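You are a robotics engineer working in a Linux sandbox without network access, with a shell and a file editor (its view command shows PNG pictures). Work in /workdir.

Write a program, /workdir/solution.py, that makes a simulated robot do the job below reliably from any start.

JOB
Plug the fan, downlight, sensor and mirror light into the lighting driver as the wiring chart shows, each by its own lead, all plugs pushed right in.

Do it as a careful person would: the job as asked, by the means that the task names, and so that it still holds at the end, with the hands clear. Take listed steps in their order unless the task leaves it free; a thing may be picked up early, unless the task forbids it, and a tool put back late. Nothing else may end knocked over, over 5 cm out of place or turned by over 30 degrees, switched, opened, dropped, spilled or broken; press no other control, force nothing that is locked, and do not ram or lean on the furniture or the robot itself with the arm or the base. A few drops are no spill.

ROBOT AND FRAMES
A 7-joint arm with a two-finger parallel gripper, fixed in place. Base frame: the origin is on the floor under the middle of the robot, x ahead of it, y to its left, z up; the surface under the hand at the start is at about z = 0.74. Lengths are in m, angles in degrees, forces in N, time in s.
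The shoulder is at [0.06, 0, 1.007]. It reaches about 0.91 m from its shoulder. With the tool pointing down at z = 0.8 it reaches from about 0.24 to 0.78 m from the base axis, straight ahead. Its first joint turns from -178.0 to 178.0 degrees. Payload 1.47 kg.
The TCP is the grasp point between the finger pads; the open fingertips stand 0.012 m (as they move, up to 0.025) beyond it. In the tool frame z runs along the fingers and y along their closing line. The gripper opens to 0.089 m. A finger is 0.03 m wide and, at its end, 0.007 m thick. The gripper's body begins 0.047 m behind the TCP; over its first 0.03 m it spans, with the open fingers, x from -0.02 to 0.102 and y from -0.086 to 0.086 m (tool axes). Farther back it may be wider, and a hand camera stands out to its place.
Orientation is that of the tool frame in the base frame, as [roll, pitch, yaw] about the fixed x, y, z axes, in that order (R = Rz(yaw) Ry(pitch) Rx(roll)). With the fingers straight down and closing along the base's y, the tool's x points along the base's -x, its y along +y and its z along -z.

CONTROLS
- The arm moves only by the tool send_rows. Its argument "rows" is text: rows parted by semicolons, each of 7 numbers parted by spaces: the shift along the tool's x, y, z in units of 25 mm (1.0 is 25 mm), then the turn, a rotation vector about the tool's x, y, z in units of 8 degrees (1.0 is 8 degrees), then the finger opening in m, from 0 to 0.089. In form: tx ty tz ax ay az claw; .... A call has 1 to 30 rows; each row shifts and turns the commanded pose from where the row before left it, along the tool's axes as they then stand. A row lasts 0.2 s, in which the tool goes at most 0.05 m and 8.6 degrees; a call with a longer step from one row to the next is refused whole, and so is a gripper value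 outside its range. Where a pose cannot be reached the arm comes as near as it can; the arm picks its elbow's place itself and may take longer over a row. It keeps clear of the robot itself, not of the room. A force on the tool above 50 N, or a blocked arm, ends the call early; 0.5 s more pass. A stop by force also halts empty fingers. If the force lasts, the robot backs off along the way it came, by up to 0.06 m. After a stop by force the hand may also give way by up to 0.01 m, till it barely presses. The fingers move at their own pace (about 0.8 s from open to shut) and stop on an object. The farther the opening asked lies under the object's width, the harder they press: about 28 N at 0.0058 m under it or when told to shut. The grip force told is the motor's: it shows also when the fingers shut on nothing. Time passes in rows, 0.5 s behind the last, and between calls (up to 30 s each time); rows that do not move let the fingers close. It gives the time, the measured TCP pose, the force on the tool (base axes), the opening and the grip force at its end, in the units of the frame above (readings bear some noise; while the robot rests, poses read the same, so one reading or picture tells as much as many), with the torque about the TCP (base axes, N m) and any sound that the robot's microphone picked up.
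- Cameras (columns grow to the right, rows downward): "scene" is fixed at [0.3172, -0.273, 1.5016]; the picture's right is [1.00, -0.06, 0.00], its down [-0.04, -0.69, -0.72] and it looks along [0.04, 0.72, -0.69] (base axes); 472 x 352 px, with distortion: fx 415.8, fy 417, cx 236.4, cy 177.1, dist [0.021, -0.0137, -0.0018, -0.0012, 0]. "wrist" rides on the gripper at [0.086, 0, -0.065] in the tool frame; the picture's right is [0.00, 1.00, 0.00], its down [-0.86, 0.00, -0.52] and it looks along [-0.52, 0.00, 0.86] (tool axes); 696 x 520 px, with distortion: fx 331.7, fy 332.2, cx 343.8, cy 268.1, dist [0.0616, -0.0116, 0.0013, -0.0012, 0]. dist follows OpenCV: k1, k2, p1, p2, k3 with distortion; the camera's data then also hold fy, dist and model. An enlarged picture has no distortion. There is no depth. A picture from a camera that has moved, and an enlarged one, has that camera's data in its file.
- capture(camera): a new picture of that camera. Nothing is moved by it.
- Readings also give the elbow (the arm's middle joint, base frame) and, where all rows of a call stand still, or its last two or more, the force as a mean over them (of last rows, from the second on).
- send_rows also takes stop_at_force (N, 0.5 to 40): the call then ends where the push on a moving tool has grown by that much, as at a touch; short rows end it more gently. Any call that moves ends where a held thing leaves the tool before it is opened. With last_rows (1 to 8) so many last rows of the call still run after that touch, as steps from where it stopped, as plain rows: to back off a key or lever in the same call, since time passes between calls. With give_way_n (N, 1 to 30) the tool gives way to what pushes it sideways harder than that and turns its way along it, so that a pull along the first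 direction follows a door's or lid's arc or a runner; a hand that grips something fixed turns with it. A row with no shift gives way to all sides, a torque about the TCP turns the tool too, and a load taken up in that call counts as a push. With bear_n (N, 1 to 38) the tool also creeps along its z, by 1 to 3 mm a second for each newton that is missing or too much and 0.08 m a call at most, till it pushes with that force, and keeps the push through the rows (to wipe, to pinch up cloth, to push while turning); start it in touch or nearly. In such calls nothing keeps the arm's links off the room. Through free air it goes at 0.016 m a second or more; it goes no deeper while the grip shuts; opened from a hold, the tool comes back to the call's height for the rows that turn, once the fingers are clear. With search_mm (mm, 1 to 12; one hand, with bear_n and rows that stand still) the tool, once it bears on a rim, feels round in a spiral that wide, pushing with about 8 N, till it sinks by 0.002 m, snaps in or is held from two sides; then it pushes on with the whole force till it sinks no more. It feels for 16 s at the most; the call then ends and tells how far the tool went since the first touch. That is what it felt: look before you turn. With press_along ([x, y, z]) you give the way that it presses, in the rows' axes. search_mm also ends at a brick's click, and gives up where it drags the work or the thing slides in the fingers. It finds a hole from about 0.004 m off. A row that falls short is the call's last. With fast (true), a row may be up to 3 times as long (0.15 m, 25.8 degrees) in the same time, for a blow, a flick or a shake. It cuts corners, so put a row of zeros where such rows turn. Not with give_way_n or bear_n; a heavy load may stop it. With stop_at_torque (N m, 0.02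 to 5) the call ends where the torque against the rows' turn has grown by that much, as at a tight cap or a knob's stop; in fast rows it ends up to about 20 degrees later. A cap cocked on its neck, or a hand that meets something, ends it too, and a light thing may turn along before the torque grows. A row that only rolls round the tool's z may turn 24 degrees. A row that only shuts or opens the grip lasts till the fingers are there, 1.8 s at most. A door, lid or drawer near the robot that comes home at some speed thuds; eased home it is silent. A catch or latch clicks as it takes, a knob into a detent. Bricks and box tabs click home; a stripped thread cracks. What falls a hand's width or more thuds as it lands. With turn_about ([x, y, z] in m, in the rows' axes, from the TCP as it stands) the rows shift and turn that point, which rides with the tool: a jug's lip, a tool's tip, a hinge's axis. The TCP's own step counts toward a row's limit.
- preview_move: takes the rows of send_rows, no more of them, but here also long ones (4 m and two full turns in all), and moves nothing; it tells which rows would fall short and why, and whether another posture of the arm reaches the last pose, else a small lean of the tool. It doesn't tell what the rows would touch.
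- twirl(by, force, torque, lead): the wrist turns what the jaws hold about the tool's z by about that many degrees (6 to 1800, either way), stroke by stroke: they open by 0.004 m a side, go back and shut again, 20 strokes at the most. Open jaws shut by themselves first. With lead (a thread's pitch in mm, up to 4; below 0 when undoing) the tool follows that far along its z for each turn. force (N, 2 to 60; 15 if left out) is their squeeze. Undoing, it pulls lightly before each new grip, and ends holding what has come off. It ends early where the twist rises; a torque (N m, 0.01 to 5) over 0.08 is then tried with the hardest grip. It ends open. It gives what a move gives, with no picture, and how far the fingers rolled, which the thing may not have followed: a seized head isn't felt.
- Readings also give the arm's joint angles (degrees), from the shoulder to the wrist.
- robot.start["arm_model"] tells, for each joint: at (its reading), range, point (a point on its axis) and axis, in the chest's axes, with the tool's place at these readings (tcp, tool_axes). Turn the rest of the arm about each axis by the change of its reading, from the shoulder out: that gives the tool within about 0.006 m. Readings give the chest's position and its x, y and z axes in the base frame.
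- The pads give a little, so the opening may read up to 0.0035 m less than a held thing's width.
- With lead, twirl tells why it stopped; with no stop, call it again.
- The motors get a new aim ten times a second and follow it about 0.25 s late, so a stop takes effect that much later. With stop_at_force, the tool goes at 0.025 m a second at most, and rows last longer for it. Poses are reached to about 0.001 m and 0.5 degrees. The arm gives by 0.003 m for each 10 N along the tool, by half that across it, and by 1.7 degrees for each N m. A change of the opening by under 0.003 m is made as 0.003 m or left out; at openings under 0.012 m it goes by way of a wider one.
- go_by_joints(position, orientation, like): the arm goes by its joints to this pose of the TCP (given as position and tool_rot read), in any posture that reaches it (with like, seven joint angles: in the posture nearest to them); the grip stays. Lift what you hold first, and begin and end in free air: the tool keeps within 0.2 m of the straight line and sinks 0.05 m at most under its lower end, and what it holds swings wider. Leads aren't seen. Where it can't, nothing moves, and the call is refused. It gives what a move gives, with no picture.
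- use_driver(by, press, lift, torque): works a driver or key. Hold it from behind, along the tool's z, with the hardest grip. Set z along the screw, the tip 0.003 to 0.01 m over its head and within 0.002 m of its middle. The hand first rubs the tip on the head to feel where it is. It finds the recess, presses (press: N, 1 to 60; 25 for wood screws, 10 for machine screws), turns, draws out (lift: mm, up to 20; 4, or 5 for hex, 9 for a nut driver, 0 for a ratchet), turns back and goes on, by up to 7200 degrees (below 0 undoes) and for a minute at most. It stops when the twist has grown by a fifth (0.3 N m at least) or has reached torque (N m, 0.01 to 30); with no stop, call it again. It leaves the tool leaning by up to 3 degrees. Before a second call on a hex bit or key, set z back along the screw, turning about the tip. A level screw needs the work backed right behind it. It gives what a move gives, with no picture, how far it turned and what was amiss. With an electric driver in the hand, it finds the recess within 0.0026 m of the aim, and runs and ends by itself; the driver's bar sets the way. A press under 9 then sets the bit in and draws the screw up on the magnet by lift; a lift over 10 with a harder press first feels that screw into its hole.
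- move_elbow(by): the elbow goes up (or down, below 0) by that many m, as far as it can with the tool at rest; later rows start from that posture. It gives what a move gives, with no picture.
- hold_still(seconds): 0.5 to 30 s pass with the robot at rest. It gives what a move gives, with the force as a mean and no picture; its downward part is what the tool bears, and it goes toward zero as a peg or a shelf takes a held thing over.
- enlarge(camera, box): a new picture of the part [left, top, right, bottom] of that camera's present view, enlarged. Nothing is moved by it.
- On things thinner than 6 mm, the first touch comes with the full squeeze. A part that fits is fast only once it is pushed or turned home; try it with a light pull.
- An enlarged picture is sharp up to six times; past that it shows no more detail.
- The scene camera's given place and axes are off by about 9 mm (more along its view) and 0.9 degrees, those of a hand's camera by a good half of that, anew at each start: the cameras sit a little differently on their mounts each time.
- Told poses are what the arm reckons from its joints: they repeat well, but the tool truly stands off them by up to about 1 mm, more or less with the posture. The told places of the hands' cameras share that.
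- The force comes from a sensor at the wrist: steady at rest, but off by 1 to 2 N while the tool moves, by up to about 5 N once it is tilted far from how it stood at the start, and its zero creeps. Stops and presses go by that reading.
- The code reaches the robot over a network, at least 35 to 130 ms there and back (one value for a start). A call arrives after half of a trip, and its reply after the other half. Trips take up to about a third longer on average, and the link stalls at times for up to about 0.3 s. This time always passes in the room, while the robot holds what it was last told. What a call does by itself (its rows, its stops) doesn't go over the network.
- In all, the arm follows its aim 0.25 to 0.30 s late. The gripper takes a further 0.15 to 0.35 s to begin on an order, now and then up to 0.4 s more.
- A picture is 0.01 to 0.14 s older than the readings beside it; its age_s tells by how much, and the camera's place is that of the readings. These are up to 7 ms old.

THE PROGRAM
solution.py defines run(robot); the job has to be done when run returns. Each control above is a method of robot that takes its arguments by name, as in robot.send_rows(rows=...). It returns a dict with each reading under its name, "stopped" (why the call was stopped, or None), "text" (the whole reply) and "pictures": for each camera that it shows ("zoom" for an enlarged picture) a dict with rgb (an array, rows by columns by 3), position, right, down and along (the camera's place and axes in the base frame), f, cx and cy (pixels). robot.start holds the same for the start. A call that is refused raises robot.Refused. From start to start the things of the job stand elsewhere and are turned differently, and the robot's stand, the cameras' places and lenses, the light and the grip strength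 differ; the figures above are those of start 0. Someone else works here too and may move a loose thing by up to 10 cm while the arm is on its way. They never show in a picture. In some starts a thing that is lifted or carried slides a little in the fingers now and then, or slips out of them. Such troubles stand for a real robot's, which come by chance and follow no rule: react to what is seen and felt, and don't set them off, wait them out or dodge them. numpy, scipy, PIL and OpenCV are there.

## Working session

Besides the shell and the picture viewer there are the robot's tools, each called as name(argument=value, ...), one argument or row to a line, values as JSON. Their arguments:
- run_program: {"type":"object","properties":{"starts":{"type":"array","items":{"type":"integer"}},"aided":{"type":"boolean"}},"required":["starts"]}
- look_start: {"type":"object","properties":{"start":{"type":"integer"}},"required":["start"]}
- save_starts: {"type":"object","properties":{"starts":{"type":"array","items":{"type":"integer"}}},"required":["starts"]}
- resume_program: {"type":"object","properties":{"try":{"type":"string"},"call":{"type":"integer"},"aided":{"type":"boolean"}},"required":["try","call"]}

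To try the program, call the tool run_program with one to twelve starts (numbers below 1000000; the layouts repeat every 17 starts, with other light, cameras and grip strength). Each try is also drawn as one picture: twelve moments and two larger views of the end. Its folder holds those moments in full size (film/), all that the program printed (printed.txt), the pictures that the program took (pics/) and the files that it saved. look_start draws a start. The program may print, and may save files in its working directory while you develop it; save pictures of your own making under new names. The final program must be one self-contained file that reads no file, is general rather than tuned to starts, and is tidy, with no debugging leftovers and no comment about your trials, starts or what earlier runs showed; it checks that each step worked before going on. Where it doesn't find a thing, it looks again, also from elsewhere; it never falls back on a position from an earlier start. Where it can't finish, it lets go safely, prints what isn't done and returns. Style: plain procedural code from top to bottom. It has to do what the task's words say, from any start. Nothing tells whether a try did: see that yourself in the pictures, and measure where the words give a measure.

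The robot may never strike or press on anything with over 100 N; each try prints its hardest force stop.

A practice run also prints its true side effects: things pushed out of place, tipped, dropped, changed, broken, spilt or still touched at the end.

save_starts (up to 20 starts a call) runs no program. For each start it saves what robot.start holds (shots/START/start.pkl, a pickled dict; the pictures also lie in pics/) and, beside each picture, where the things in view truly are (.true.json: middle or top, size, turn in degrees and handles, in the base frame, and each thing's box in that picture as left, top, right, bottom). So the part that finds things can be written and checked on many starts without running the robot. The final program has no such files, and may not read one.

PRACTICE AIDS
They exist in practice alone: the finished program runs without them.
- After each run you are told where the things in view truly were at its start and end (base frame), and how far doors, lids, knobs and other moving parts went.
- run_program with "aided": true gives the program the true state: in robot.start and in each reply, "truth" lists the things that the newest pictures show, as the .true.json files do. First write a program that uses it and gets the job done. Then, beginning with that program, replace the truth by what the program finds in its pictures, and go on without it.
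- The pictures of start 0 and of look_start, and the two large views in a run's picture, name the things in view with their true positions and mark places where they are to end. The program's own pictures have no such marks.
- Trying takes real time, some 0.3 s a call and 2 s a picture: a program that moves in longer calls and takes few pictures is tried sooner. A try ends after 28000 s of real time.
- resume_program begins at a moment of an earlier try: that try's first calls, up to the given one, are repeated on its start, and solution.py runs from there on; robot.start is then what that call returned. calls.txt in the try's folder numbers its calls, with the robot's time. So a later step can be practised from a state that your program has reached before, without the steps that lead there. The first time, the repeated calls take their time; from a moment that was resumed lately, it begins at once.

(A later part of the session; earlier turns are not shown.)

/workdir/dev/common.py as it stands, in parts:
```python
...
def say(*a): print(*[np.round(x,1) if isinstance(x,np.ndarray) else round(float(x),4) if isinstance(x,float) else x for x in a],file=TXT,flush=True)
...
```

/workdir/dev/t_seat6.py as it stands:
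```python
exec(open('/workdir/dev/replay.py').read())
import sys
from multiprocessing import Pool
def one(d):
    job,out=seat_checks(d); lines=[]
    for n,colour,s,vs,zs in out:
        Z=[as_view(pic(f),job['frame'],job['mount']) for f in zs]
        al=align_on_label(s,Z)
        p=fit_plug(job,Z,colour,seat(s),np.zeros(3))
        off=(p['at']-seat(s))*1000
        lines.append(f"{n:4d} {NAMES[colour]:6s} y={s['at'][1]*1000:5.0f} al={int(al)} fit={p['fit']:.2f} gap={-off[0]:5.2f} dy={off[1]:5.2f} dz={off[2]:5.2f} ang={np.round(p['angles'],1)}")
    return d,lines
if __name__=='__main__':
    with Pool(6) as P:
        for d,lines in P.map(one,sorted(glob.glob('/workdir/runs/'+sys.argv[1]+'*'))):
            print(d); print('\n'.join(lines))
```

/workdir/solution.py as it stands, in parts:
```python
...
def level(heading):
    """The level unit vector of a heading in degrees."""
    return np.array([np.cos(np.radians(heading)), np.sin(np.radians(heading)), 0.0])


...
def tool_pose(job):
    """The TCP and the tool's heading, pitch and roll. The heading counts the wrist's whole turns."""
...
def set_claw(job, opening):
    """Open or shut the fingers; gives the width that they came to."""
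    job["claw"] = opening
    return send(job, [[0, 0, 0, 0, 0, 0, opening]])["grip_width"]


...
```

run_program(
  starts=[522,523,524,525,526,1207,2311,4099,7013,15887,30011,99991],
)

```text
start 522: the program ran to its end; ended at 851 s after 495 calls; force stops 0; side effects: none; picture: runs/035_start522/film.png
truly, at the start (base frame, m): blue lead middle [0.522, 0.106, 0.743]; blue plug middle [0.438, 0.227, 0.747], turned -20.0 degrees; blue plug middle [0.477, 0.247, 0.747], turned -43.0 degrees; yellow lead middle [0.184, 0.401, 0.743]; yellow plug middle [0.257, 0.273, 0.747], turned -133.0 degrees; yellow plug middle [0.292, 0.3, 0.747], turned 60.0 degrees; red lead middle [0.175, 0.563, 0.743]; red plug middle [0.247, 0.435, 0.747], turned 35.0 degrees; red plug middle [0.282, 0.462, 0.747], turned 71.0 degrees; green lead middle [0.419, 0.012, 0.734]; green plug middle [0.378, 0.153, 0.747], turned -28.0 degrees; green plug middle [0.422, 0.159, 0.747], turned -10.0 degrees
truly, at the end (base frame, m): blue lead middle [0.22, 0.37, 0.755]; blue plug middle [0.275, 0.516, 0.776], turned 1.0 degrees; blue plug middle [0.354, 0.438, 0.777], turned -126.0 degrees; yellow lead middle [0.363, 0.237, 0.753]; yellow plug middle [0.53, 0.262, 0.776], turned -140.0 degrees; yellow plug middle [0.386, 0.405, 0.776], turned -142.0 degrees; red lead middle [0.217, 0.416, 0.755]; red plug middle [0.419, 0.373, 0.776], turned -106.0 degrees; red plug middle [0.173, 0.619, 0.776], turned -146.0 degrees; green lead middle [0.451, 0.157, 0.755]; green plug middle [0.452, 0.34, 0.776], turned 22.0 degrees; green plug middle [0.633, 0.159, 0.776], turned 6.0 degrees
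All eight plugs are in, as the chart shows.

start 523: the program ran to its end; ended at 1037 s after 605 calls; force stops 0; side effects: none; picture: runs/035_start523/film.png
truly, at the start (base frame, m): blue lead middle [0.53, 0.305, 0.743]; blue plug middle [0.445, 0.425, 0.747], turned -19.0 degrees; blue plug middle [0.485, 0.445, 0.747], turned -43.0 degrees; yellow lead middle [0.103, 0.494, 0.74]; yellow plug middle [0.243, 0.448, 0.747], turned -83.0 degrees; yellow plug middle [0.25, 0.491, 0.747], turned -106.0 degrees; red lead middle [0.285, 0.589, 0.743]; red plug middle [0.355, 0.465, 0.747], turned 94.0 degrees; red plug middle [0.394, 0.485, 0.747], turned 124.0 degrees; green lead middle [0.463, 0.2, 0.743]; green plug middle [0.361, 0.306, 0.747], turned -85.0 degrees; green plug middle [0.397, 0.332, 0.747], turned -136.0 degrees
truly, at the end (base frame, m): blue lead middle [0.287, 0.444, 0.755]; blue plug middle [0.346, 0.587, 0.776], turned 95.0 degrees; blue plug middle [0.425, 0.508, 0.776], turned 67.0 degrees; yellow lead middle [0.433, 0.308, 0.753]; yellow plug middle [0.601, 0.332, 0.776], turned 94.0 degrees; yellow plug middle [0.457, 0.476, 0.776], turned -137.0 degrees; red lead middle [0.29, 0.485, 0.755]; red plug middle [0.49, 0.443, 0.776], turned -135.0 degrees; red plug middle [0.243, 0.689, 0.776], turned -112.0 degrees; green lead middle [0.522, 0.227, 0.756]; green plug middle [0.522, 0.411, 0.776], turned 52.0 degrees; green plug middle [0.703, 0.23, 0.776], turned 17.0 degrees
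All eight plugs are in, as the chart shows.

start 524: the program ran to its end; ended at 961 s after 538 calls; force stops 0; side effects: none; picture: runs/035_start524/film.png
truly, at the start (base frame, m): blue lead middle [0.519, 0.254, 0.743]; blue plug middle [0.42, 0.363, 0.747], turned -12.0 degrees; blue plug middle [0.457, 0.388, 0.747], turned -35.0 degrees; yellow lead middle [0.157, 0.431, 0.743]; yellow plug middle [0.249, 0.316, 0.747], turned -124.0 degrees; yellow plug middle [0.279, 0.349, 0.747], turned 69.0 degrees; red lead middle [0.227, 0.537, 0.743]; red plug middle [0.338, 0.441, 0.747], turned 54.0 degrees; red plug middle [0.362, 0.478, 0.747], turned 91.0 degrees; green lead middle [0.442, 0.168, 0.743]; green plug middle [0.339, 0.274, 0.747], turned -85.0 degrees; green plug middle [0.375, 0.299, 0.747], turned -135.0 degrees
truly, at the end (base frame, m): blue lead middle [0.22, 0.441, 0.755]; blue plug middle [0.275, 0.587, 0.776], turned 77.0 degrees; blue plug middle [0.354, 0.508, 0.776], turned 39.0 degrees; yellow lead middle [0.365, 0.305, 0.752]; yellow plug middle [0.53, 0.332, 0.775], turned -136.0 degrees; yellow plug middle [0.386, 0.476, 0.776], turned -138.0 degrees; red lead middle [0.217, 0.487, 0.755]; red plug middle [0.419, 0.443, 0.776], turned -130.0 degrees; red plug middle [0.173, 0.689, 0.776], turned -102.0 degrees; green lead middle [0.45, 0.228, 0.754]; green plug middle [0.451, 0.411, 0.775], turned 62.0 degrees; green plug middle [0.632, 0.23, 0.775], turned 24.0 degrees
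All eight plugs are in, as the chart shows.

start 525: the program ran to its end; ended at 882 s after 540 calls; force stops 0; side effects: none; picture: runs/035_start525/film.png
truly, at the start (base frame, m): blue lead middle [0.612, 0.224, 0.743]; blue plug middle [0.489, 0.305, 0.747], turned 2.0 degrees; blue plug middle [0.519, 0.338, 0.747], turned -21.0 degrees; yellow lead middle [0.124, 0.579, 0.743]; yellow plug middle [0.172, 0.428, 0.747], turned 124.0 degrees; yellow plug middle [0.197, 0.467, 0.747], turned -62.0 degrees; red lead middle [0.211, 0.572, 0.743]; red plug middle [0.289, 0.448, 0.747], turned -102.0 degrees; red plug middle [0.322, 0.476, 0.747], turned 102.0 degrees; green lead middle [0.384, 0.226, 0.743]; green plug middle [0.314, 0.356, 0.747], turned -100.0 degrees; green plug middle [0.356, 0.371, 0.747], turned -151.0 degrees
truly, at the end (base frame, m): blue lead middle [0.209, 0.451, 0.754]; blue plug middle [0.275, 0.587, 0.776], turned 110.0 degrees; blue plug middle [0.354, 0.508, 0.776], turned 36.0 degrees; yellow lead middle [0.356, 0.315, 0.754]; yellow plug middle [0.53, 0.332, 0.776], turned -147.0 degrees; yellow plug middle [0.386, 0.476, 0.776], turned 115.0 degrees; red lead middle [0.218, 0.486, 0.756]; red plug middle [0.419, 0.443, 0.776], turned -149.0 degrees; red plug middle [0.173, 0.689, 0.776], turned -119.0 degrees; green lead middle [0.45, 0.228, 0.755]; green plug middle [0.451, 0.411, 0.776], turned 35.0 degrees; green plug middle [0.632, 0.23, 0.776], turned 19.0 degrees
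All eight plugs are in, as the chart shows.

start 526: the program ran to its end; ended at 934 s after 581 calls; force stops 0; side effects: none; picture: runs/035_start526/film.png
truly, at the start (base frame, m): blue lead middle [0.45, -0.13, 0.745]; blue plug middle [0.473, 0.015, 0.747], turned -67.0 degrees; blue plug middle [0.514, 0.003, 0.747], turned 4.0 degrees; yellow lead middle [0.426, 0.231, 0.745]; yellow plug middle [0.388, 0.092, 0.747], turned 56.0 degrees; yellow plug middle [0.431, 0.086, 0.747], turned 30.0 degrees; red lead middle [0.401, 0.325, 0.743]; red plug middle [0.441, 0.184, 0.747], turned -9.0 degrees; red plug middle [0.481, 0.202, 0.747], turned 113.0 degrees; green lead middle [0.421, -0.132, 0.744]; green plug middle [0.312, -0.032, 0.747], turned -91.0 degrees; green plug middle [0.348, -0.004, 0.747], turned -139.0 degrees
truly, at the end (base frame, m): blue lead middle [0.367, 0.21, 0.754]; blue plug middle [0.51, 0.27, 0.776], turned 20.0 degrees; blue plug middle [0.51, 0.159, 0.776], turned -5.0 degrees; yellow lead middle [0.373, 0.01, 0.754]; yellow plug middle [0.51, -0.09, 0.776], turned -169.0 degrees; yellow plug middle [0.51, 0.113, 0.776], turned -172.0 degrees; red lead middle [0.398, 0.24, 0.755]; red plug middle [0.51, 0.067, 0.776], turned -176.0 degrees; red plug middle [0.51, 0.415, 0.776], turned -161.0 degrees; green lead middle [0.441, -0.13, 0.765]; green plug middle [0.51, 0.021, 0.776], turned -4.0 degrees; green plug middle [0.51, -0.235, 0.776], turned -17.0 degrees
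All eight plugs are in, as the chart shows.

start 1207: the program ran to its end; ended at 894 s after 528 calls; force stops 0; side effects: none; picture: runs/035_start1207/film.png
truly, at the start (base frame, m): blue lead middle [0.559, 0.226, 0.743]; blue plug middle [0.434, 0.294, 0.747], turned 177.0 degrees; blue plug middle [0.454, 0.333, 0.747], turned 139.0 degrees; yellow lead middle [0.211, 0.477, 0.743]; yellow plug middle [0.24, 0.332, 0.747], turned 179.0 degrees; yellow plug middle [0.282, 0.347, 0.747], turned 30.0 degrees; red lead middle [0.235, 0.563, 0.744]; red plug middle [0.328, 0.456, 0.747], turned -19.0 degrees; red plug middle [0.362, 0.483, 0.747], turned 146.0 degrees; green lead middle [0.507, 0.123, 0.743]; green plug middle [0.382, 0.202, 0.747], turned -71.0 degrees; green plug middle [0.411, 0.235, 0.747], turned -122.0 degrees
truly, at the end (base frame, m): blue lead middle [0.197, 0.47, 0.754]; blue plug middle [0.275, 0.587, 0.776], turned 71.0 degrees; blue plug middle [0.354, 0.508, 0.775], turned 47.0 degrees; yellow lead middle [0.362, 0.307, 0.751]; yellow plug middle [0.53, 0.332, 0.775], turned -133.0 degrees; yellow plug middle [0.386, 0.475, 0.775], turned -131.0 degrees; red lead middle [0.219, 0.485, 0.755]; red plug middle [0.419, 0.443, 0.776], turned -129.0 degrees; red plug middle [0.173, 0.689, 0.776], turned -117.0 degrees; green lead middle [0.45, 0.227, 0.754]; green plug middle [0.451, 0.411, 0.775], turned 44.0 degrees; green plug middle [0.632, 0.23, 0.775], turned 53.0 degrees
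All eight plugs are in, as the chart shows.

start 2311: the program ran to its end; ended at 951 s after 568 calls; force stops 0; side effects: none; picture: runs/035_start2311/film.png
truly, at the start (base frame, m): blue lead middle [0.45, -0.13, 0.745]; blue plug middle [0.473, 0.015, 0.747], turned -67.0 degrees; blue plug middle [0.514, 0.003, 0.747], turned 4.0 degrees; yellow lead middle [0.426, 0.231, 0.745]; yellow plug middle [0.388, 0.092, 0.747], turned 56.0 degrees; yellow plug middle [0.431, 0.086, 0.747], turned 30.0 degrees; red lead middle [0.401, 0.325, 0.743]; red plug middle [0.441, 0.184, 0.747], turned -9.0 degrees; red plug middle [0.481, 0.202, 0.747], turned 113.0 degrees; green lead middle [0.421, -0.132, 0.744]; green plug middle [0.312, -0.032, 0.747], turned -91.0 degrees; green plug middle [0.348, -0.004, 0.747], turned -139.0 degrees; wiring chart middle [0.802, 0.155, 0.873], turned -89.0 degrees
truly, at the end (base frame, m): blue lead middle [0.437, 0.262, 0.764]; blue plug middle [0.51, 0.159, 0.776], turned 90.0 degrees; blue plug middle [0.51, 0.27, 0.776], turned 90.0 degrees; yellow lead middle [0.373, 0.014, 0.754]; yellow plug middle [0.51, -0.09, 0.776], turned -157.0 degrees; yellow plug middle [0.51, 0.113, 0.776], turned -146.0 degrees; red lead middle [0.398, 0.24, 0.756]; red plug middle [0.51, 0.067, 0.776], turned -169.0 degrees; red plug middle [0.51, 0.415, 0.776], turned -166.0 degrees; green lead middle [0.443, -0.13, 0.766]; green plug middle [0.51, 0.021, 0.776], turned 20.0 degrees; green plug middle [0.51, -0.235, 0.776], turned 18.0 degrees
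All eight plugs are in, as the chart shows.

start 4099: the program ran to its end; ended at 1068 s after 605 calls; force stops 0; side effects: none; picture: runs/035_start4099/film.png
truly, at the start (base frame, m): blue lead middle [0.475, 0.29, 0.743]; blue plug middle [0.349, 0.351, 0.747], turned -31.0 degrees; blue plug middle [0.364, 0.392, 0.747], turned 142.0 degrees; yellow lead middle [-0.082, 0.573, 0.743]; yellow plug middle [0.05, 0.509, 0.747], turned -110.0 degrees; yellow plug middle [0.064, 0.551, 0.747], turned -112.0 degrees; red lead middle [0.147, 0.549, 0.743]; red plug middle [0.248, 0.442, 0.747], turned 57.0 degrees; red plug middle [0.275, 0.476, 0.747], turned 90.0 degrees; green lead middle [0.298, 0.356, 0.743]; green plug middle [0.152, 0.378, 0.747], turned -47.0 degrees; green plug middle [0.165, 0.42, 0.747], turned -96.0 degrees
truly, at the end (base frame, m): blue lead middle [0.101, 0.49, 0.754]; blue plug middle [0.169, 0.622, 0.776], turned 90.0 degrees; blue plug middle [0.248, 0.544, 0.776], turned 31.0 degrees; yellow lead middle [0.248, 0.352, 0.754]; yellow plug middle [0.424, 0.368, 0.776], turned -147.0 degrees; yellow plug middle [0.28, 0.511, 0.775], turned 163.0 degrees; red lead middle [0.11, 0.523, 0.754]; red plug middle [0.313, 0.479, 0.776], turned -116.0 degrees; red plug middle [0.067, 0.724, 0.776], turned -80.0 degrees; green lead middle [0.343, 0.265, 0.753]; green plug middle [0.345, 0.446, 0.775], turned 44.0 degrees; green plug middle [0.526, 0.265, 0.776], turned 46.0 degrees
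All eight plugs are in, as the chart shows.

start 7013: the program ran to its end; ended at 1031 s after 692 calls; force stops 0; side effects: none; picture: runs/035_start7013/film.png
truly, at the start (base frame, m): blue lead middle [0.482, 0.348, 0.743]; blue plug middle [0.35, 0.415, 0.747], turned -12.0 degrees; blue plug middle [0.375, 0.45, 0.747], turned 4.0 degrees; yellow lead middle [0.16, 0.544, 0.743]; yellow plug middle [0.194, 0.402, 0.747], turned -52.0 degrees; yellow plug middle [0.235, 0.417, 0.747], turned 129.0 degrees; red lead middle [0.092, 0.628, 0.744]; red plug middle [0.23, 0.571, 0.747], turned -10.0 degrees; red plug middle [0.238, 0.621, 0.747], turned -5.0 degrees; green lead middle [0.412, 0.289, 0.743]; green plug middle [0.271, 0.332, 0.747], turned -56.0 degrees; green plug middle [0.29, 0.371, 0.747], turned -106.0 degrees
truly, at the end (base frame, m): blue lead middle [0.182, 0.479, 0.755]; blue plug middle [0.24, 0.622, 0.776], turned 122.0 degrees; blue plug middle [0.318, 0.544, 0.776], turned 69.0 degrees; yellow lead middle [0.337, 0.377, 0.759]; yellow plug middle [0.494, 0.368, 0.776], turned -133.0 degrees; yellow plug middle [0.351, 0.511, 0.776], turned -151.0 degrees; red lead middle [0.183, 0.522, 0.755]; red plug middle [0.383, 0.479, 0.776], turned -121.0 degrees; red plug middle [0.137, 0.725, 0.776], turned -129.0 degrees; green lead middle [0.414, 0.263, 0.756]; green plug middle [0.416, 0.446, 0.776], turned 46.0 degrees; green plug middle [0.597, 0.265, 0.776], turned 42.0 degrees
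All eight plugs are in, as the chart shows.

start 15887: the program ran to its end; ended at 859 s after 533 calls; force stops 0; side effects: none; picture: runs/035_start15887/film.png
truly, at the start (base frame, m): blue lead middle [0.482, 0.348, 0.743]; blue plug middle [0.35, 0.414, 0.747], turned -12.0 degrees; blue plug middle [0.376, 0.45, 0.747], turned 4.0 degrees; yellow lead middle [0.16, 0.544, 0.743]; yellow plug middle [0.194, 0.402, 0.747], turned -52.0 degrees; yellow plug middle [0.235, 0.417, 0.747], turned 129.0 degrees; red lead middle [0.092, 0.628, 0.744]; red plug middle [0.23, 0.571, 0.747], turned -10.0 degrees; red plug middle [0.238, 0.621, 0.747], turned -6.0 degrees; green lead middle [0.413, 0.289, 0.743]; green plug middle [0.271, 0.332, 0.747], turned -56.0 degrees; green plug middle [0.29, 0.371, 0.747], turned -106.0 degrees
truly, at the end (base frame, m): blue lead middle [0.182, 0.479, 0.754]; blue plug middle [0.24, 0.622, 0.776], turned 45.0 degrees; blue plug middle [0.319, 0.543, 0.776], turned 32.0 degrees; yellow lead middle [0.335, 0.372, 0.759]; yellow plug middle [0.495, 0.368, 0.776], turned -122.0 degrees; yellow plug middle [0.351, 0.511, 0.776], turned -68.0 degrees; red lead middle [0.183, 0.521, 0.754]; red plug middle [0.384, 0.478, 0.776], turned -122.0 degrees; red plug middle [0.138, 0.724, 0.775], turned -143.0 degrees; green lead middle [0.415, 0.263, 0.756]; green plug middle [0.416, 0.446, 0.776], turned 40.0 degrees; green plug middle [0.597, 0.265, 0.776], turned 35.0 degrees
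All eight plugs are in, as the chart shows.

start 30011: the program ran to its end; ended at 909 s after 546 calls; force stops 0; side effects: none; picture: runs/035_start30011/film.png
truly, at the start (base frame, m): blue lead middle [0.508, 0.307, 0.743]; blue plug middle [0.391, 0.396, 0.747], turned -2.0 degrees; blue plug middle [0.422, 0.426, 0.747], turned -25.0 degrees; yellow lead middle [0.204, 0.512, 0.743]; yellow plug middle [0.283, 0.388, 0.747], turned -130.0 degrees; yellow plug middle [0.316, 0.417, 0.747], turned 63.0 degrees; red lead middle [0.251, 0.665, 0.743]; red plug middle [0.309, 0.544, 0.747], turned 24.0 degrees; red plug middle [0.352, 0.553, 0.747], turned 122.0 degrees; green lead middle [0.509, 0.141, 0.743]; green plug middle [0.41, 0.251, 0.747], turned -87.0 degrees; green plug middle [0.447, 0.275, 0.747], turned -137.0 degrees
truly, at the end (base frame, m): blue lead middle [0.254, 0.477, 0.754]; blue plug middle [0.311, 0.622, 0.776], turned 2.0 degrees; blue plug middle [0.389, 0.544, 0.776], turned 46.0 degrees; yellow lead middle [0.394, 0.347, 0.753]; yellow plug middle [0.565, 0.368, 0.776], turned -118.0 degrees; yellow plug middle [0.422, 0.511, 0.776], turned -126.0 degrees; red lead middle [0.258, 0.519, 0.755]; red plug middle [0.454, 0.479, 0.776], turned -136.0 degrees; red plug middle [0.208, 0.725, 0.776], turned -122.0 degrees; green lead middle [0.486, 0.263, 0.755]; green plug middle [0.487, 0.446, 0.776], turned 33.0 degrees; green plug middle [0.668, 0.265, 0.776], turned 59.0 degrees
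All eight plugs are in, as the chart shows.

start 99991: the program ran to its end; ended at 936 s after 537 calls; force stops 0; side effects: none; picture: runs/035_start99991/film.png
truly, at the start (base frame, m): blue lead middle [0.52, 0.254, 0.743]; blue plug middle [0.42, 0.363, 0.747], turned -12.0 degrees; blue plug middle [0.457, 0.387, 0.747], turned -35.0 degrees; yellow lead middle [0.157, 0.431, 0.743]; yellow plug middle [0.249, 0.316, 0.747], turned -124.0 degrees; yellow plug middle [0.279, 0.348, 0.747], turned 69.0 degrees; red lead middle [0.227, 0.537, 0.743]; red plug middle [0.338, 0.441, 0.747], turned 54.0 degrees; red plug middle [0.362, 0.478, 0.747], turned 91.0 degrees; green lead middle [0.442, 0.168, 0.743]; green plug middle [0.339, 0.274, 0.747], turned -85.0 degrees; green plug middle [0.375, 0.299, 0.747], turned -135.0 degrees
truly, at the end (base frame, m): blue lead middle [0.22, 0.441, 0.755]; blue plug middle [0.276, 0.587, 0.776], turned 119.0 degrees; blue plug middle [0.354, 0.508, 0.776], turned 9.0 degrees; yellow lead middle [0.364, 0.306, 0.753]; yellow plug middle [0.53, 0.332, 0.776], turned -114.0 degrees; yellow plug middle [0.387, 0.476, 0.776], turned -133.0 degrees; red lead middle [0.218, 0.486, 0.755]; red plug middle [0.419, 0.443, 0.775], turned -71.0 degrees; red plug middle [0.173, 0.689, 0.776], turned -157.0 degrees; green lead middle [0.45, 0.227, 0.755]; green plug middle [0.452, 0.411, 0.776], turned 51.0 degrees; green plug middle [0.633, 0.23, 0.776], turned 37.0 degrees
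All eight plugs are in, as the chart shows.
```

```bash
cd /workdir && timeout 570 python3 dev/t_seat6.py 035_start > view/seats035.txt; python3 - <<'EOF'
import re,numpy as np
txt=open('/workdir/view/seats035.txt').read().split('/workdir/runs/')[1:]
for t in txt:
    L=t.strip().split('\n'); g=np.array([float(re.search(r'gap= *(-?[\d.]+)',l).group(1)) for l in L[1:]])
    print(L[0],len(g),'last8 max gap %.2f'%g[-8:].max(),'unaligned',sum('al=0' in l for l in L))
    for l,x in zip(L[1:],g):
        if x>0.6 or 'al=0' in l or float(re.search(r'fit=([\d.]+)',l).group(1))<0.7: print('    ',l)
EOF
```

```text
035_start1207 8 last8 max gap 0.34 unaligned 0
035_start15887 8 last8 max gap 0.11 unaligned 0
035_start2311 8 last8 max gap 0.03 unaligned 0
035_start30011 8 last8 max gap 0.05 unaligned 0
035_start4099 8 last8 max gap 0.04 unaligned 0
035_start522 8 last8 max gap 0.01 unaligned 0
035_start523 8 last8 max gap 0.06 unaligned 0
035_start524 8 last8 max gap 0.26 unaligned 0
035_start525 8 last8 max gap 0.44 unaligned 0
035_start526 8 last8 max gap 0.08 unaligned 0
035_start7013 16 last8 max gap 0.03 unaligned 0
      608 red    y=  -23 al=1 fit=0.90 gap= 1.79 dy= 0.67 dz= 2.22 ang=[-0.4 -3.3  0.4]
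035_start99991 8 last8 max gap -0.04 unaligned 0
```

View /workdir/runs/035_start2311/film.png

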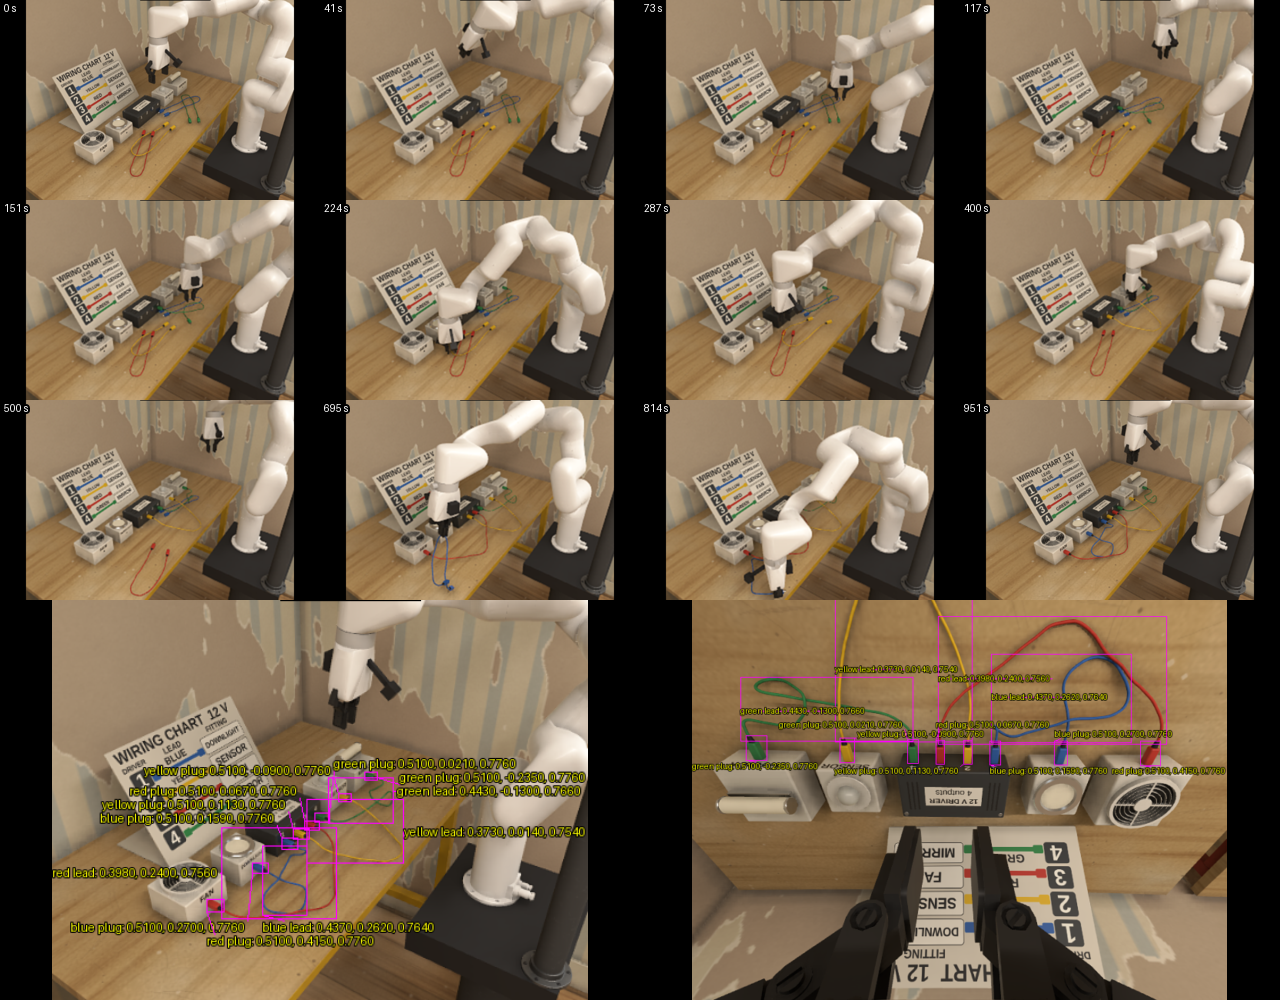

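```bash
cd /workdir && cp solution.py dev/solution_035.py && cp -r src src_035 && cat > dev/x_fault.py <<'EOF'
RNG=None
plain_haul, plain_pick_up, plain_survey = haul, pick_up, survey
def survey(job):
    global RNG
    RNG=np.random.default_rng(int(np.asarray(job["robot"].start["pictures"]["wrist"]["rgb"]).sum()))
    return plain_survey(job)
def haul(job, position, angles=None):
    start=tool_pose(job)
    if job["claw"]<0.003 and job["reading"]["grip_width"]>0.001 and max(start[0][2],position[2])>0.07 and RNG.random()<0.05:
        f=RNG.uniform(0.2,0.9); end=start[1] if angles is None else angles
        plain_haul(job, start[0]+f*(np.array(position)-start[0]), start[1]+f*(np.array(end)-start[1]))
        claw=job["claw"]; width=job["reading"]["grip_width"]
        set_claw(job,width+0.006); set_claw(job,claw)
        say("   FAULT drop at",tool_pose(job)[0]*1000,"width",width,job["reading"]["grip_width"])
        return False
    return plain_haul(job, position, angles)
def pick_up(job, plug, grip):
    held=plain_pick_up(job, plug, grip)
    if held and RNG.random()<0.3:
        d=RNG.normal(0,0.0025,2); a=RNG.normal(0,6)
        plug["at"]=plug["at"]+level(plug["angles"][0])*d[0]+[0,0,d[1]]; plug["angles"]=plug["angles"]+[0,a,0]
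        say("   FAULT slide",d*1000,a)
    return held
EOF
dev/build.sh dev/common.py dev/x_fault.py && cat dev/odd.sh && grep -n "say(" src/70_act.py src/80_plan.py | head -40
```

```text
#!/bin/bash
cd /workdir
for d in runs/$1_*; do echo $d $(tail -1 $d/log.txt) held $(grep held $d/log.txt | awk '{printf "%s ", $2*1000}') $(grep -o 'thud\|pop' $d/log.txt | tr '\n' ' '); grep -h 'MOVE\|grip False\|not picked\|search\|shift\|no hold\|no way\|nothing\|doubted\|press in\|None None\|Error' $d/log.txt | sed 's/  */ /g; s/, / /g; s/: the force on the tool changed.*/FORCE/' | cut -c1-150; done
src/70_act.py:33:    say("   grip", held, "short", round(short * 1000, 1), "width", job["reading"]["grip_width"])
src/70_act.py:54:    say("   not picked")
src/70_act.py:97:    say("   touch", (tool_pose(job)[0] - position) * 1000)
src/70_act.py:102:            say("   search", search, (tool_pose(job)[0] - position) * 1000)
src/70_act.py:107:    say("   pushed", off * 1000, job["heard"])
src/70_act.py:117:    say("   plug in", grip_text(grip))
src/70_act.py:146:    say("   seat", NAMES[colour], (plug["at"] - seat(socket)) * 1000, plug["angles"], round(plug["fit"], 2), aligned)
src/70_act.py:156:    say("   press in", grip and grip_text(grip))
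src/70_act.py:176:            say("   shift", grip_text(grip), "to", laying[0] * 1000, laying[1][0])
src/70_act.py:206:        say("   no hold", spot * 1000, rough is None)
src/70_act.py:216:        say("   no way", hold["at"] * 1000, len(hold["grips"]))
src/70_act.py:223:        say("   held", job["reading"]["grip_width"])
src/80_plan.py:58:    say(" ", NAMES[colour], spot[:2] * 1000, plug and (plug["at"] * 1000).round().tolist(), plug and plug["angles"].round().tolist(), "->", round(socket_for(job, colour, spot, spots, middle)["at"][1], 3))
src/80_plan.py:83:    say("   nothing to do")
```

run_program(
  starts=[600,601,602,603,604,605,606,607,608,609,610,611],
  aided=true,
)

```text
start 600: the program ran to its end; ended at 1524 s after 902 calls; force stops 0; side effects: none; picture: runs/036_start600/film.png
truly, at the start (base frame, m): blue lead middle [0.48, -0.071, 0.743]; blue plug middle [0.411, 0.051, 0.747], turned 166.0 degrees; blue plug middle [0.447, 0.075, 0.747], turned 108.0 degrees; yellow lead middle [0.304, 0.372, 0.743]; yellow plug middle [0.338, 0.229, 0.747], turned -158.0 degrees; yellow plug middle [0.379, 0.245, 0.747], turned 68.0 degrees; red lead middle [0.468, 0.292, 0.743]; red plug middle [0.456, 0.151, 0.747], turned 60.0 degrees; red plug middle [0.499, 0.146, 0.747], turned 90.0 degrees; green lead middle [0.378, -0.012, 0.743]; green plug middle [0.338, 0.13, 0.747], turned -113.0 degrees; green plug middle [0.382, 0.136, 0.747], turned -164.0 degrees
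truly, at the end (base frame, m): blue lead middle [0.376, 0.249, 0.756]; blue plug middle [0.51, 0.27, 0.776], turned 1.0 degrees; blue plug middle [0.509, 0.159, 0.775], turned 7.0 degrees; yellow lead middle [0.374, 0.01, 0.752]; yellow plug middle [0.51, -0.09, 0.776], turned -179.0 degrees; yellow plug middle [0.51, 0.113, 0.775], turned -174.0 degrees; red lead middle [0.398, 0.237, 0.754]; red plug middle [0.51, 0.067, 0.776], turned -160.0 degrees; red plug middle [0.51, 0.415, 0.776], turned -164.0 degrees; green lead middle [0.379, -0.108, 0.754]; green plug middle [0.51, 0.021, 0.775], turned 9.0 degrees; green plug middle [0.509, -0.235, 0.775], turned -8.0 degrees
All eight plugs are in, as the chart shows.

start 601: the program ran to its end; ended at 1293 s after 898 calls; force stops 0; side effects: none; picture: runs/036_start601/film.png
truly, at the start (base frame, m): blue lead middle [0.508, 0.307, 0.743]; blue plug middle [0.391, 0.396, 0.747], turned -2.0 degrees; blue plug middle [0.422, 0.426, 0.747], turned -25.0 degrees; yellow lead middle [0.204, 0.512, 0.743]; yellow plug middle [0.283, 0.388, 0.747], turned -130.0 degrees; yellow plug middle [0.316, 0.417, 0.747], turned 63.0 degrees; red lead middle [0.251, 0.665, 0.743]; red plug middle [0.309, 0.544, 0.747], turned 24.0 degrees; red plug middle [0.352, 0.553, 0.747], turned 122.0 degrees; green lead middle [0.509, 0.141, 0.743]; green plug middle [0.41, 0.251, 0.747], turned -87.0 degrees; green plug middle [0.447, 0.275, 0.747], turned -137.0 degrees
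truly, at the end (base frame, m): blue lead middle [0.242, 0.49, 0.753]; blue plug middle [0.31, 0.622, 0.775], turned 55.0 degrees; blue plug middle [0.389, 0.544, 0.776], turned 70.0 degrees; yellow lead middle [0.396, 0.345, 0.754]; yellow plug middle [0.565, 0.368, 0.776], turned 54.0 degrees; yellow plug middle [0.422, 0.511, 0.775], turned -122.0 degrees; red lead middle [0.258, 0.519, 0.755]; red plug middle [0.454, 0.479, 0.775], turned -129.0 degrees; red plug middle [0.208, 0.725, 0.776], turned -114.0 degrees; green lead middle [0.483, 0.264, 0.76]; green plug middle [0.667, 0.266, 0.775], turned -152.0 degrees; green plug middle [0.486, 0.446, 0.777], turned 50.0 degrees
All eight plugs are in, as the chart shows.

start 602: the program ran to its end; ended at 1231 s after 800 calls; force stops 0; side effects: lv blue lead a on the floor; lv blue lead b on the floor; picture: runs/036_start602/film.png
truly, at the start (base frame, m): blue lead middle [0.427, 0.327, 0.743]; blue plug middle [0.342, 0.446, 0.747], turned 14.0 degrees; blue plug middle [0.38, 0.467, 0.747], turned 95.0 degrees; yellow lead middle [0.133, 0.482, 0.743]; yellow plug middle [0.242, 0.383, 0.747], turned -141.0 degrees; yellow plug middle [0.266, 0.42, 0.747], turned -132.0 degrees; red lead middle [0.199, 0.616, 0.743]; red plug middle [0.297, 0.507, 0.747], turned 47.0 degrees; red plug middle [0.325, 0.541, 0.747], turned 84.0 degrees; green lead middle [0.453, 0.183, 0.743]; green plug middle [0.355, 0.294, 0.747], turned 169.0 degrees; green plug middle [0.39, 0.314, 0.747], turned -76.0 degrees
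truly, at the end (base frame, m): yellow lead middle [0.362, 0.379, 0.753]; yellow plug middle [0.53, 0.403, 0.776], turned -136.0 degrees; yellow plug middle [0.386, 0.546, 0.776], turned -108.0 degrees; red lead middle [0.229, 0.571, 0.771]; red plug middle [0.419, 0.514, 0.775], turned 46.0 degrees; red plug middle [0.173, 0.76, 0.776], turned -45.0 degrees; green lead middle [0.45, 0.298, 0.755]; green plug middle [0.451, 0.481, 0.776], turned 34.0 degrees; green plug middle [0.632, 0.3, 0.775], turned 61.0 degrees
Not done: the blue lead isn't plugged right into the driver.
Not done: the blue lead isn't plugged right into its fitting.

start 603: the program ran to its end; ended at 1772 s after 1061 calls; force stops 0; side effects: none; picture: runs/036_start603/film.png
truly, at the start (base frame, m): blue lead middle [0.577, 0.145, 0.743]; blue plug middle [0.479, 0.253, 0.747], turned -30.0 degrees; blue plug middle [0.512, 0.279, 0.747], turned 116.0 degrees; yellow lead middle [0.167, 0.446, 0.745]; yellow plug middle [0.243, 0.314, 0.747], turned 95.0 degrees; yellow plug middle [0.259, 0.344, 0.747], turned -64.0 degrees; red lead middle [0.223, 0.437, 0.743]; red plug middle [0.343, 0.356, 0.747], turned 154.0 degrees; red plug middle [0.364, 0.392, 0.747], turned 126.0 degrees; green lead middle [0.546, 0.121, 0.744]; green plug middle [0.416, 0.185, 0.747], turned -49.0 degrees; green plug middle [0.436, 0.222, 0.747], turned -78.0 degrees; wiring chart middle [0.537, 0.688, 0.873], turned -50.0 degrees
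truly, at the end (base frame, m): blue lead middle [0.241, 0.42, 0.763]; blue plug middle [0.311, 0.551, 0.776], turned 42.0 degrees; blue plug middle [0.389, 0.473, 0.775], turned 132.0 degrees; yellow lead middle [0.382, 0.301, 0.759]; yellow plug middle [0.565, 0.297, 0.775], turned 134.0 degrees; yellow plug middle [0.422, 0.44, 0.775], turned -154.0 degrees; red lead middle [0.254, 0.449, 0.76]; red plug middle [0.454, 0.408, 0.776], turned -124.0 degrees; red plug middle [0.208, 0.654, 0.776], turned -118.0 degrees; green lead middle [0.486, 0.192, 0.755]; green plug middle [0.487, 0.375, 0.776], turned 39.0 degrees; green plug middle [0.668, 0.194, 0.776], turned 28.0 degrees
All eight plugs are in, as the chart shows.

start 604: the program ran to its end; ended at 1449 s after 783 calls; force stops 0; side effects: none; picture: runs/036_start604/film.png
truly, at the start (base frame, m): blue lead middle [0.482, 0.348, 0.743]; blue plug middle [0.35, 0.415, 0.747], turned -12.0 degrees; blue plug middle [0.375, 0.45, 0.747], turned 4.0 degrees; yellow lead middle [0.16, 0.544, 0.743]; yellow plug middle [0.194, 0.402, 0.747], turned -52.0 degrees; yellow plug middle [0.235, 0.417, 0.747], turned 129.0 degrees; red lead middle [0.092, 0.628, 0.744]; red plug middle [0.23, 0.571, 0.747], turned -10.0 degrees; red plug middle [0.238, 0.621, 0.747], turned -5.0 degrees; green lead middle [0.412, 0.289, 0.743]; green plug middle [0.271, 0.332, 0.747], turned -56.0 degrees; green plug middle [0.29, 0.371, 0.747], turned -106.0 degrees
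truly, at the end (base frame, m): blue lead middle [0.187, 0.474, 0.761]; blue plug middle [0.24, 0.622, 0.776], turned 69.0 degrees; blue plug middle [0.318, 0.544, 0.775], turned 62.0 degrees; yellow lead middle [0.33, 0.341, 0.753]; yellow plug middle [0.495, 0.367, 0.776], turned -53.0 degrees; yellow plug middle [0.351, 0.511, 0.776], turned -146.0 degrees; red lead middle [0.182, 0.522, 0.755]; red plug middle [0.383, 0.479, 0.776], turned -122.0 degrees; red plug middle [0.137, 0.724, 0.775], turned -143.0 degrees; green lead middle [0.415, 0.262, 0.756]; green plug middle [0.416, 0.446, 0.775], turned 35.0 degrees; green plug middle [0.597, 0.265, 0.776], turned 29.0 degrees
All eight plugs are in, as the chart shows.

start 605: the program ran to its end; ended at 1601 s after 883 calls; force stops 0; side effects: none; picture: runs/036_start605/film.png
truly, at the start (base frame, m): blue lead middle [0.525, 0.252, 0.743]; blue plug middle [0.405, 0.314, 0.747], turned -121.0 degrees; blue plug middle [0.417, 0.356, 0.747], turned 139.0 degrees; yellow lead middle [0.019, 0.475, 0.743]; yellow plug middle [0.125, 0.373, 0.747], turned -117.0 degrees; yellow plug middle [0.151, 0.409, 0.747], turned 76.0 degrees; red lead middle [0.184, 0.544, 0.743]; red plug middle [0.249, 0.412, 0.747], turned 32.0 degrees; red plug middle [0.285, 0.437, 0.747], turned 68.0 degrees; green lead middle [0.334, 0.194, 0.743]; green plug middle [0.278, 0.33, 0.747], turned -90.0 degrees; green plug middle [0.321, 0.34, 0.747], turned -157.0 degrees
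truly, at the end (base frame, m): blue lead middle [0.183, 0.408, 0.759]; blue plug middle [0.318, 0.473, 0.776], turned -120.0 degrees; blue plug middle [0.24, 0.551, 0.776], turned -121.0 degrees; yellow lead middle [0.327, 0.274, 0.752]; yellow plug middle [0.495, 0.297, 0.776], turned -113.0 degrees; yellow plug middle [0.351, 0.44, 0.776], turned -54.0 degrees; red lead middle [0.179, 0.453, 0.754]; red plug middle [0.383, 0.408, 0.775], turned -82.0 degrees; red plug middle [0.137, 0.654, 0.776], turned -78.0 degrees; green lead middle [0.419, 0.189, 0.755]; green plug middle [0.416, 0.375, 0.776], turned 63.0 degrees; green plug middle [0.597, 0.194, 0.776], turned 17.0 degrees
All eight plugs are in, as the chart shows.

start 606: the program ran to its end; ended at 2083 s after 1182 calls; force stops 0; side effects: none; picture: runs/036_start606/film.png
truly, at the start (base frame, m): blue lead middle [0.509, 0.194, 0.744]; blue plug middle [0.408, 0.315, 0.747], turned 114.0 degrees; blue plug middle [0.46, 0.32, 0.747], turned -3.0 degrees; yellow lead middle [0.063, 0.399, 0.742]; yellow plug middle [0.191, 0.322, 0.747], turned -131.0 degrees; yellow plug middle [0.201, 0.355, 0.747], turned -113.0 degrees; red lead middle [0.201, 0.41, 0.743]; red plug middle [0.341, 0.366, 0.747], turned 30.0 degrees; red plug middle [0.348, 0.41, 0.747], turned 171.0 degrees; green lead middle [0.514, 0.132, 0.743]; green plug middle [0.368, 0.149, 0.747], turned 121.0 degrees; green plug middle [0.378, 0.19, 0.747], turned -34.0 degrees
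truly, at the end (base frame, m): blue lead middle [0.219, 0.374, 0.754]; blue plug middle [0.275, 0.516, 0.776], turned 69.0 degrees; blue plug middle [0.354, 0.437, 0.775], turned 45.0 degrees; yellow lead middle [0.374, 0.247, 0.753]; yellow plug middle [0.53, 0.262, 0.775], turned -123.0 degrees; yellow plug middle [0.386, 0.405, 0.776], turned -125.0 degrees; red lead middle [0.217, 0.416, 0.755]; red plug middle [0.419, 0.373, 0.776], turned -130.0 degrees; red plug middle [0.173, 0.618, 0.776], turned -113.0 degrees; green lead middle [0.453, 0.154, 0.763]; green plug middle [0.632, 0.159, 0.775], turned 135.0 degrees; green plug middle [0.451, 0.34, 0.775], turned -150.0 degrees
All eight plugs are in, as the chart shows.

start 607: the program ran to its end; ended at 1387 s after 836 calls; force stops 0; side effects: none; picture: runs/036_start607/film.png
truly, at the start (base frame, m): blue lead middle [0.522, 0.106, 0.743]; blue plug middle [0.438, 0.227, 0.747], turned -20.0 degrees; blue plug middle [0.477, 0.247, 0.747], turned -43.0 degrees; yellow lead middle [0.184, 0.401, 0.743]; yellow plug middle [0.257, 0.273, 0.747], turned -133.0 degrees; yellow plug middle [0.292, 0.3, 0.747], turned 60.0 degrees; red lead middle [0.175, 0.563, 0.743]; red plug middle [0.247, 0.435, 0.747], turned 35.0 degrees; red plug middle [0.282, 0.462, 0.747], turned 71.0 degrees; green lead middle [0.419, 0.012, 0.734]; green plug middle [0.378, 0.153, 0.747], turned -28.0 degrees; green plug middle [0.422, 0.159, 0.747], turned -10.0 degrees; wiring chart middle [0.609, 0.609, 0.873], turned -41.0 degrees
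truly, at the end (base frame, m): blue lead middle [0.208, 0.382, 0.754]; blue plug middle [0.275, 0.516, 0.776], turned 67.0 degrees; blue plug middle [0.354, 0.438, 0.776], turned 51.0 degrees; yellow lead middle [0.362, 0.237, 0.753]; yellow plug middle [0.53, 0.262, 0.776], turned -152.0 degrees; yellow plug middle [0.386, 0.405, 0.776], turned 16.0 degrees; red lead middle [0.217, 0.416, 0.755]; red plug middle [0.419, 0.373, 0.776], turned -118.0 degrees; red plug middle [0.173, 0.618, 0.776], turned -119.0 degrees; green lead middle [0.456, 0.152, 0.756]; green plug middle [0.452, 0.34, 0.776], turned 26.0 degrees; green plug middle [0.633, 0.159, 0.776], turned 38.0 degrees
All eight plugs are in, as the chart shows.

start 608: the program ran to its end; ended at 913 s after 541 calls; force stops 0; side effects: none; picture: runs/036_start608/film.png
truly, at the start (base frame, m): blue lead middle [0.53, 0.305, 0.743]; blue plug middle [0.445, 0.425, 0.747], turned -19.0 degrees; blue plug middle [0.485, 0.445, 0.747], turned -43.0 degrees; yellow lead middle [0.103, 0.494, 0.74]; yellow plug middle [0.243, 0.448, 0.747], turned -83.0 degrees; yellow plug middle [0.25, 0.491, 0.747], turned -106.0 degrees; red lead middle [0.285, 0.589, 0.743]; red plug middle [0.355, 0.465, 0.747], turned 94.0 degrees; red plug middle [0.394, 0.485, 0.747], turned 124.0 degrees; green lead middle [0.463, 0.2, 0.743]; green plug middle [0.361, 0.306, 0.747], turned -85.0 degrees; green plug middle [0.397, 0.332, 0.747], turned -136.0 degrees
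truly, at the end (base frame, m): blue lead middle [0.289, 0.442, 0.756]; blue plug middle [0.346, 0.587, 0.776], turned 88.0 degrees; blue plug middle [0.424, 0.508, 0.777], turned -129.0 degrees; yellow lead middle [0.433, 0.308, 0.753]; yellow plug middle [0.601, 0.332, 0.776], turned 13.0 degrees; yellow plug middle [0.457, 0.476, 0.776], turned -138.0 degrees; red lead middle [0.29, 0.485, 0.756]; red plug middle [0.49, 0.443, 0.776], turned -157.0 degrees; red plug middle [0.244, 0.689, 0.776], turned -109.0 degrees; green lead middle [0.52, 0.228, 0.756]; green plug middle [0.522, 0.411, 0.777], turned -129.0 degrees; green plug middle [0.703, 0.23, 0.775], turned 51.0 degrees
All eight plugs are in, as the chart shows.

start 609: the program ran to its end; ended at 1298 s after 743 calls; force stops 0; side effects: none; picture: runs/036_start609/film.png
truly, at the start (base frame, m): blue lead middle [0.52, 0.254, 0.743]; blue plug middle [0.42, 0.363, 0.747], turned -12.0 degrees; blue plug middle [0.457, 0.387, 0.747], turned -35.0 degrees; yellow lead middle [0.157, 0.431, 0.743]; yellow plug middle [0.249, 0.316, 0.747], turned -124.0 degrees; yellow plug middle [0.279, 0.348, 0.747], turned 69.0 degrees; red lead middle [0.227, 0.537, 0.743]; red plug middle [0.338, 0.441, 0.747], turned 54.0 degrees; red plug middle [0.362, 0.478, 0.747], turned 91.0 degrees; green lead middle [0.442, 0.168, 0.743]; green plug middle [0.339, 0.274, 0.747], turned -85.0 degrees; green plug middle [0.375, 0.299, 0.747], turned -135.0 degrees
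truly, at the end (base frame, m): blue lead middle [0.206, 0.456, 0.754]; blue plug middle [0.276, 0.587, 0.776], turned 97.0 degrees; blue plug middle [0.354, 0.508, 0.776], turned 56.0 degrees; yellow lead middle [0.365, 0.306, 0.753]; yellow plug middle [0.53, 0.332, 0.776], turned -135.0 degrees; yellow plug middle [0.387, 0.476, 0.776], turned -102.0 degrees; red lead middle [0.217, 0.486, 0.755]; red plug middle [0.419, 0.443, 0.776], turned -165.0 degrees; red plug middle [0.173, 0.689, 0.776], turned -160.0 degrees; green lead middle [0.452, 0.225, 0.759]; green plug middle [0.452, 0.411, 0.776], turned -29.0 degrees; green plug middle [0.633, 0.23, 0.776], turned 44.0 degrees
All eight plugs are in, as the chart shows.

start 610: the program ran to its end; ended at 1460 s after 927 calls; force stops 0; side effects: none; picture: runs/036_start610/film.png
truly, at the start (base frame, m): blue lead middle [0.612, 0.224, 0.743]; blue plug middle [0.489, 0.305, 0.747], turned 2.0 degrees; blue plug middle [0.519, 0.338, 0.747], turned -21.0 degrees; yellow lead middle [0.124, 0.579, 0.743]; yellow plug middle [0.172, 0.428, 0.747], turned 124.0 degrees; yellow plug middle [0.197, 0.467, 0.747], turned -62.0 degrees; red lead middle [0.211, 0.572, 0.743]; red plug middle [0.289, 0.448, 0.747], turned -102.0 degrees; red plug middle [0.322, 0.476, 0.747], turned 102.0 degrees; green lead middle [0.384, 0.226, 0.743]; green plug middle [0.314, 0.356, 0.747], turned -100.0 degrees; green plug middle [0.356, 0.371, 0.747], turned -151.0 degrees
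truly, at the end (base frame, m): blue lead middle [0.221, 0.439, 0.764]; blue plug middle [0.354, 0.508, 0.776], turned -124.0 degrees; blue plug middle [0.275, 0.587, 0.776], turned -103.0 degrees; yellow lead middle [0.36, 0.31, 0.753]; yellow plug middle [0.53, 0.332, 0.776], turned -127.0 degrees; yellow plug middle [0.386, 0.476, 0.776], turned -134.0 degrees; red lead middle [0.223, 0.489, 0.76]; red plug middle [0.419, 0.443, 0.776], turned -129.0 degrees; red plug middle [0.173, 0.689, 0.776], turned -99.0 degrees; green lead middle [0.451, 0.226, 0.755]; green plug middle [0.451, 0.411, 0.776], turned 37.0 degrees; green plug middle [0.632, 0.23, 0.775], turned 49.0 degrees
All eight plugs are in, as the chart shows.

start 611: the program ran to its end; ended at 1580 s after 918 calls; force stops 0; side effects: none; picture: runs/036_start611/film.png
truly, at the start (base frame, m): blue lead middle [0.45, -0.13, 0.745]; blue plug middle [0.473, 0.015, 0.747], turned -67.0 degrees; blue plug middle [0.514, 0.003, 0.747], turned 4.0 degrees; yellow lead middle [0.426, 0.231, 0.745]; yellow plug middle [0.388, 0.092, 0.747], turned 56.0 degrees; yellow plug middle [0.431, 0.086, 0.747], turned 30.0 degrees; red lead middle [0.401, 0.325, 0.743]; red plug middle [0.441, 0.184, 0.747], turned -9.0 degrees; red plug middle [0.481, 0.202, 0.747], turned 113.0 degrees; green lead middle [0.421, -0.132, 0.744]; green plug middle [0.312, -0.032, 0.747], turned -91.0 degrees; green plug middle [0.348, -0.004, 0.747], turned -139.0 degrees
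truly, at the end (base frame, m): blue lead middle [0.422, 0.142, 0.758]; blue plug middle [0.509, 0.269, 0.775], turned -89.0 degrees; blue plug middle [0.51, 0.159, 0.776], turned -90.0 degrees; yellow lead middle [0.373, 0.014, 0.753]; yellow plug middle [0.51, -0.09, 0.776], turned 175.0 degrees; yellow plug middle [0.51, 0.113, 0.775], turned -177.0 degrees; red lead middle [0.398, 0.243, 0.755]; red plug middle [0.509, 0.067, 0.775], turned 178.0 degrees; red plug middle [0.51, 0.415, 0.776], turned -141.0 degrees; green lead middle [0.431, -0.126, 0.765]; green plug middle [0.51, 0.021, 0.776], turned 8.0 degrees; green plug middle [0.509, -0.234, 0.776], turned 135.0 degrees
All eight plugs are in, as the chart shows.
```

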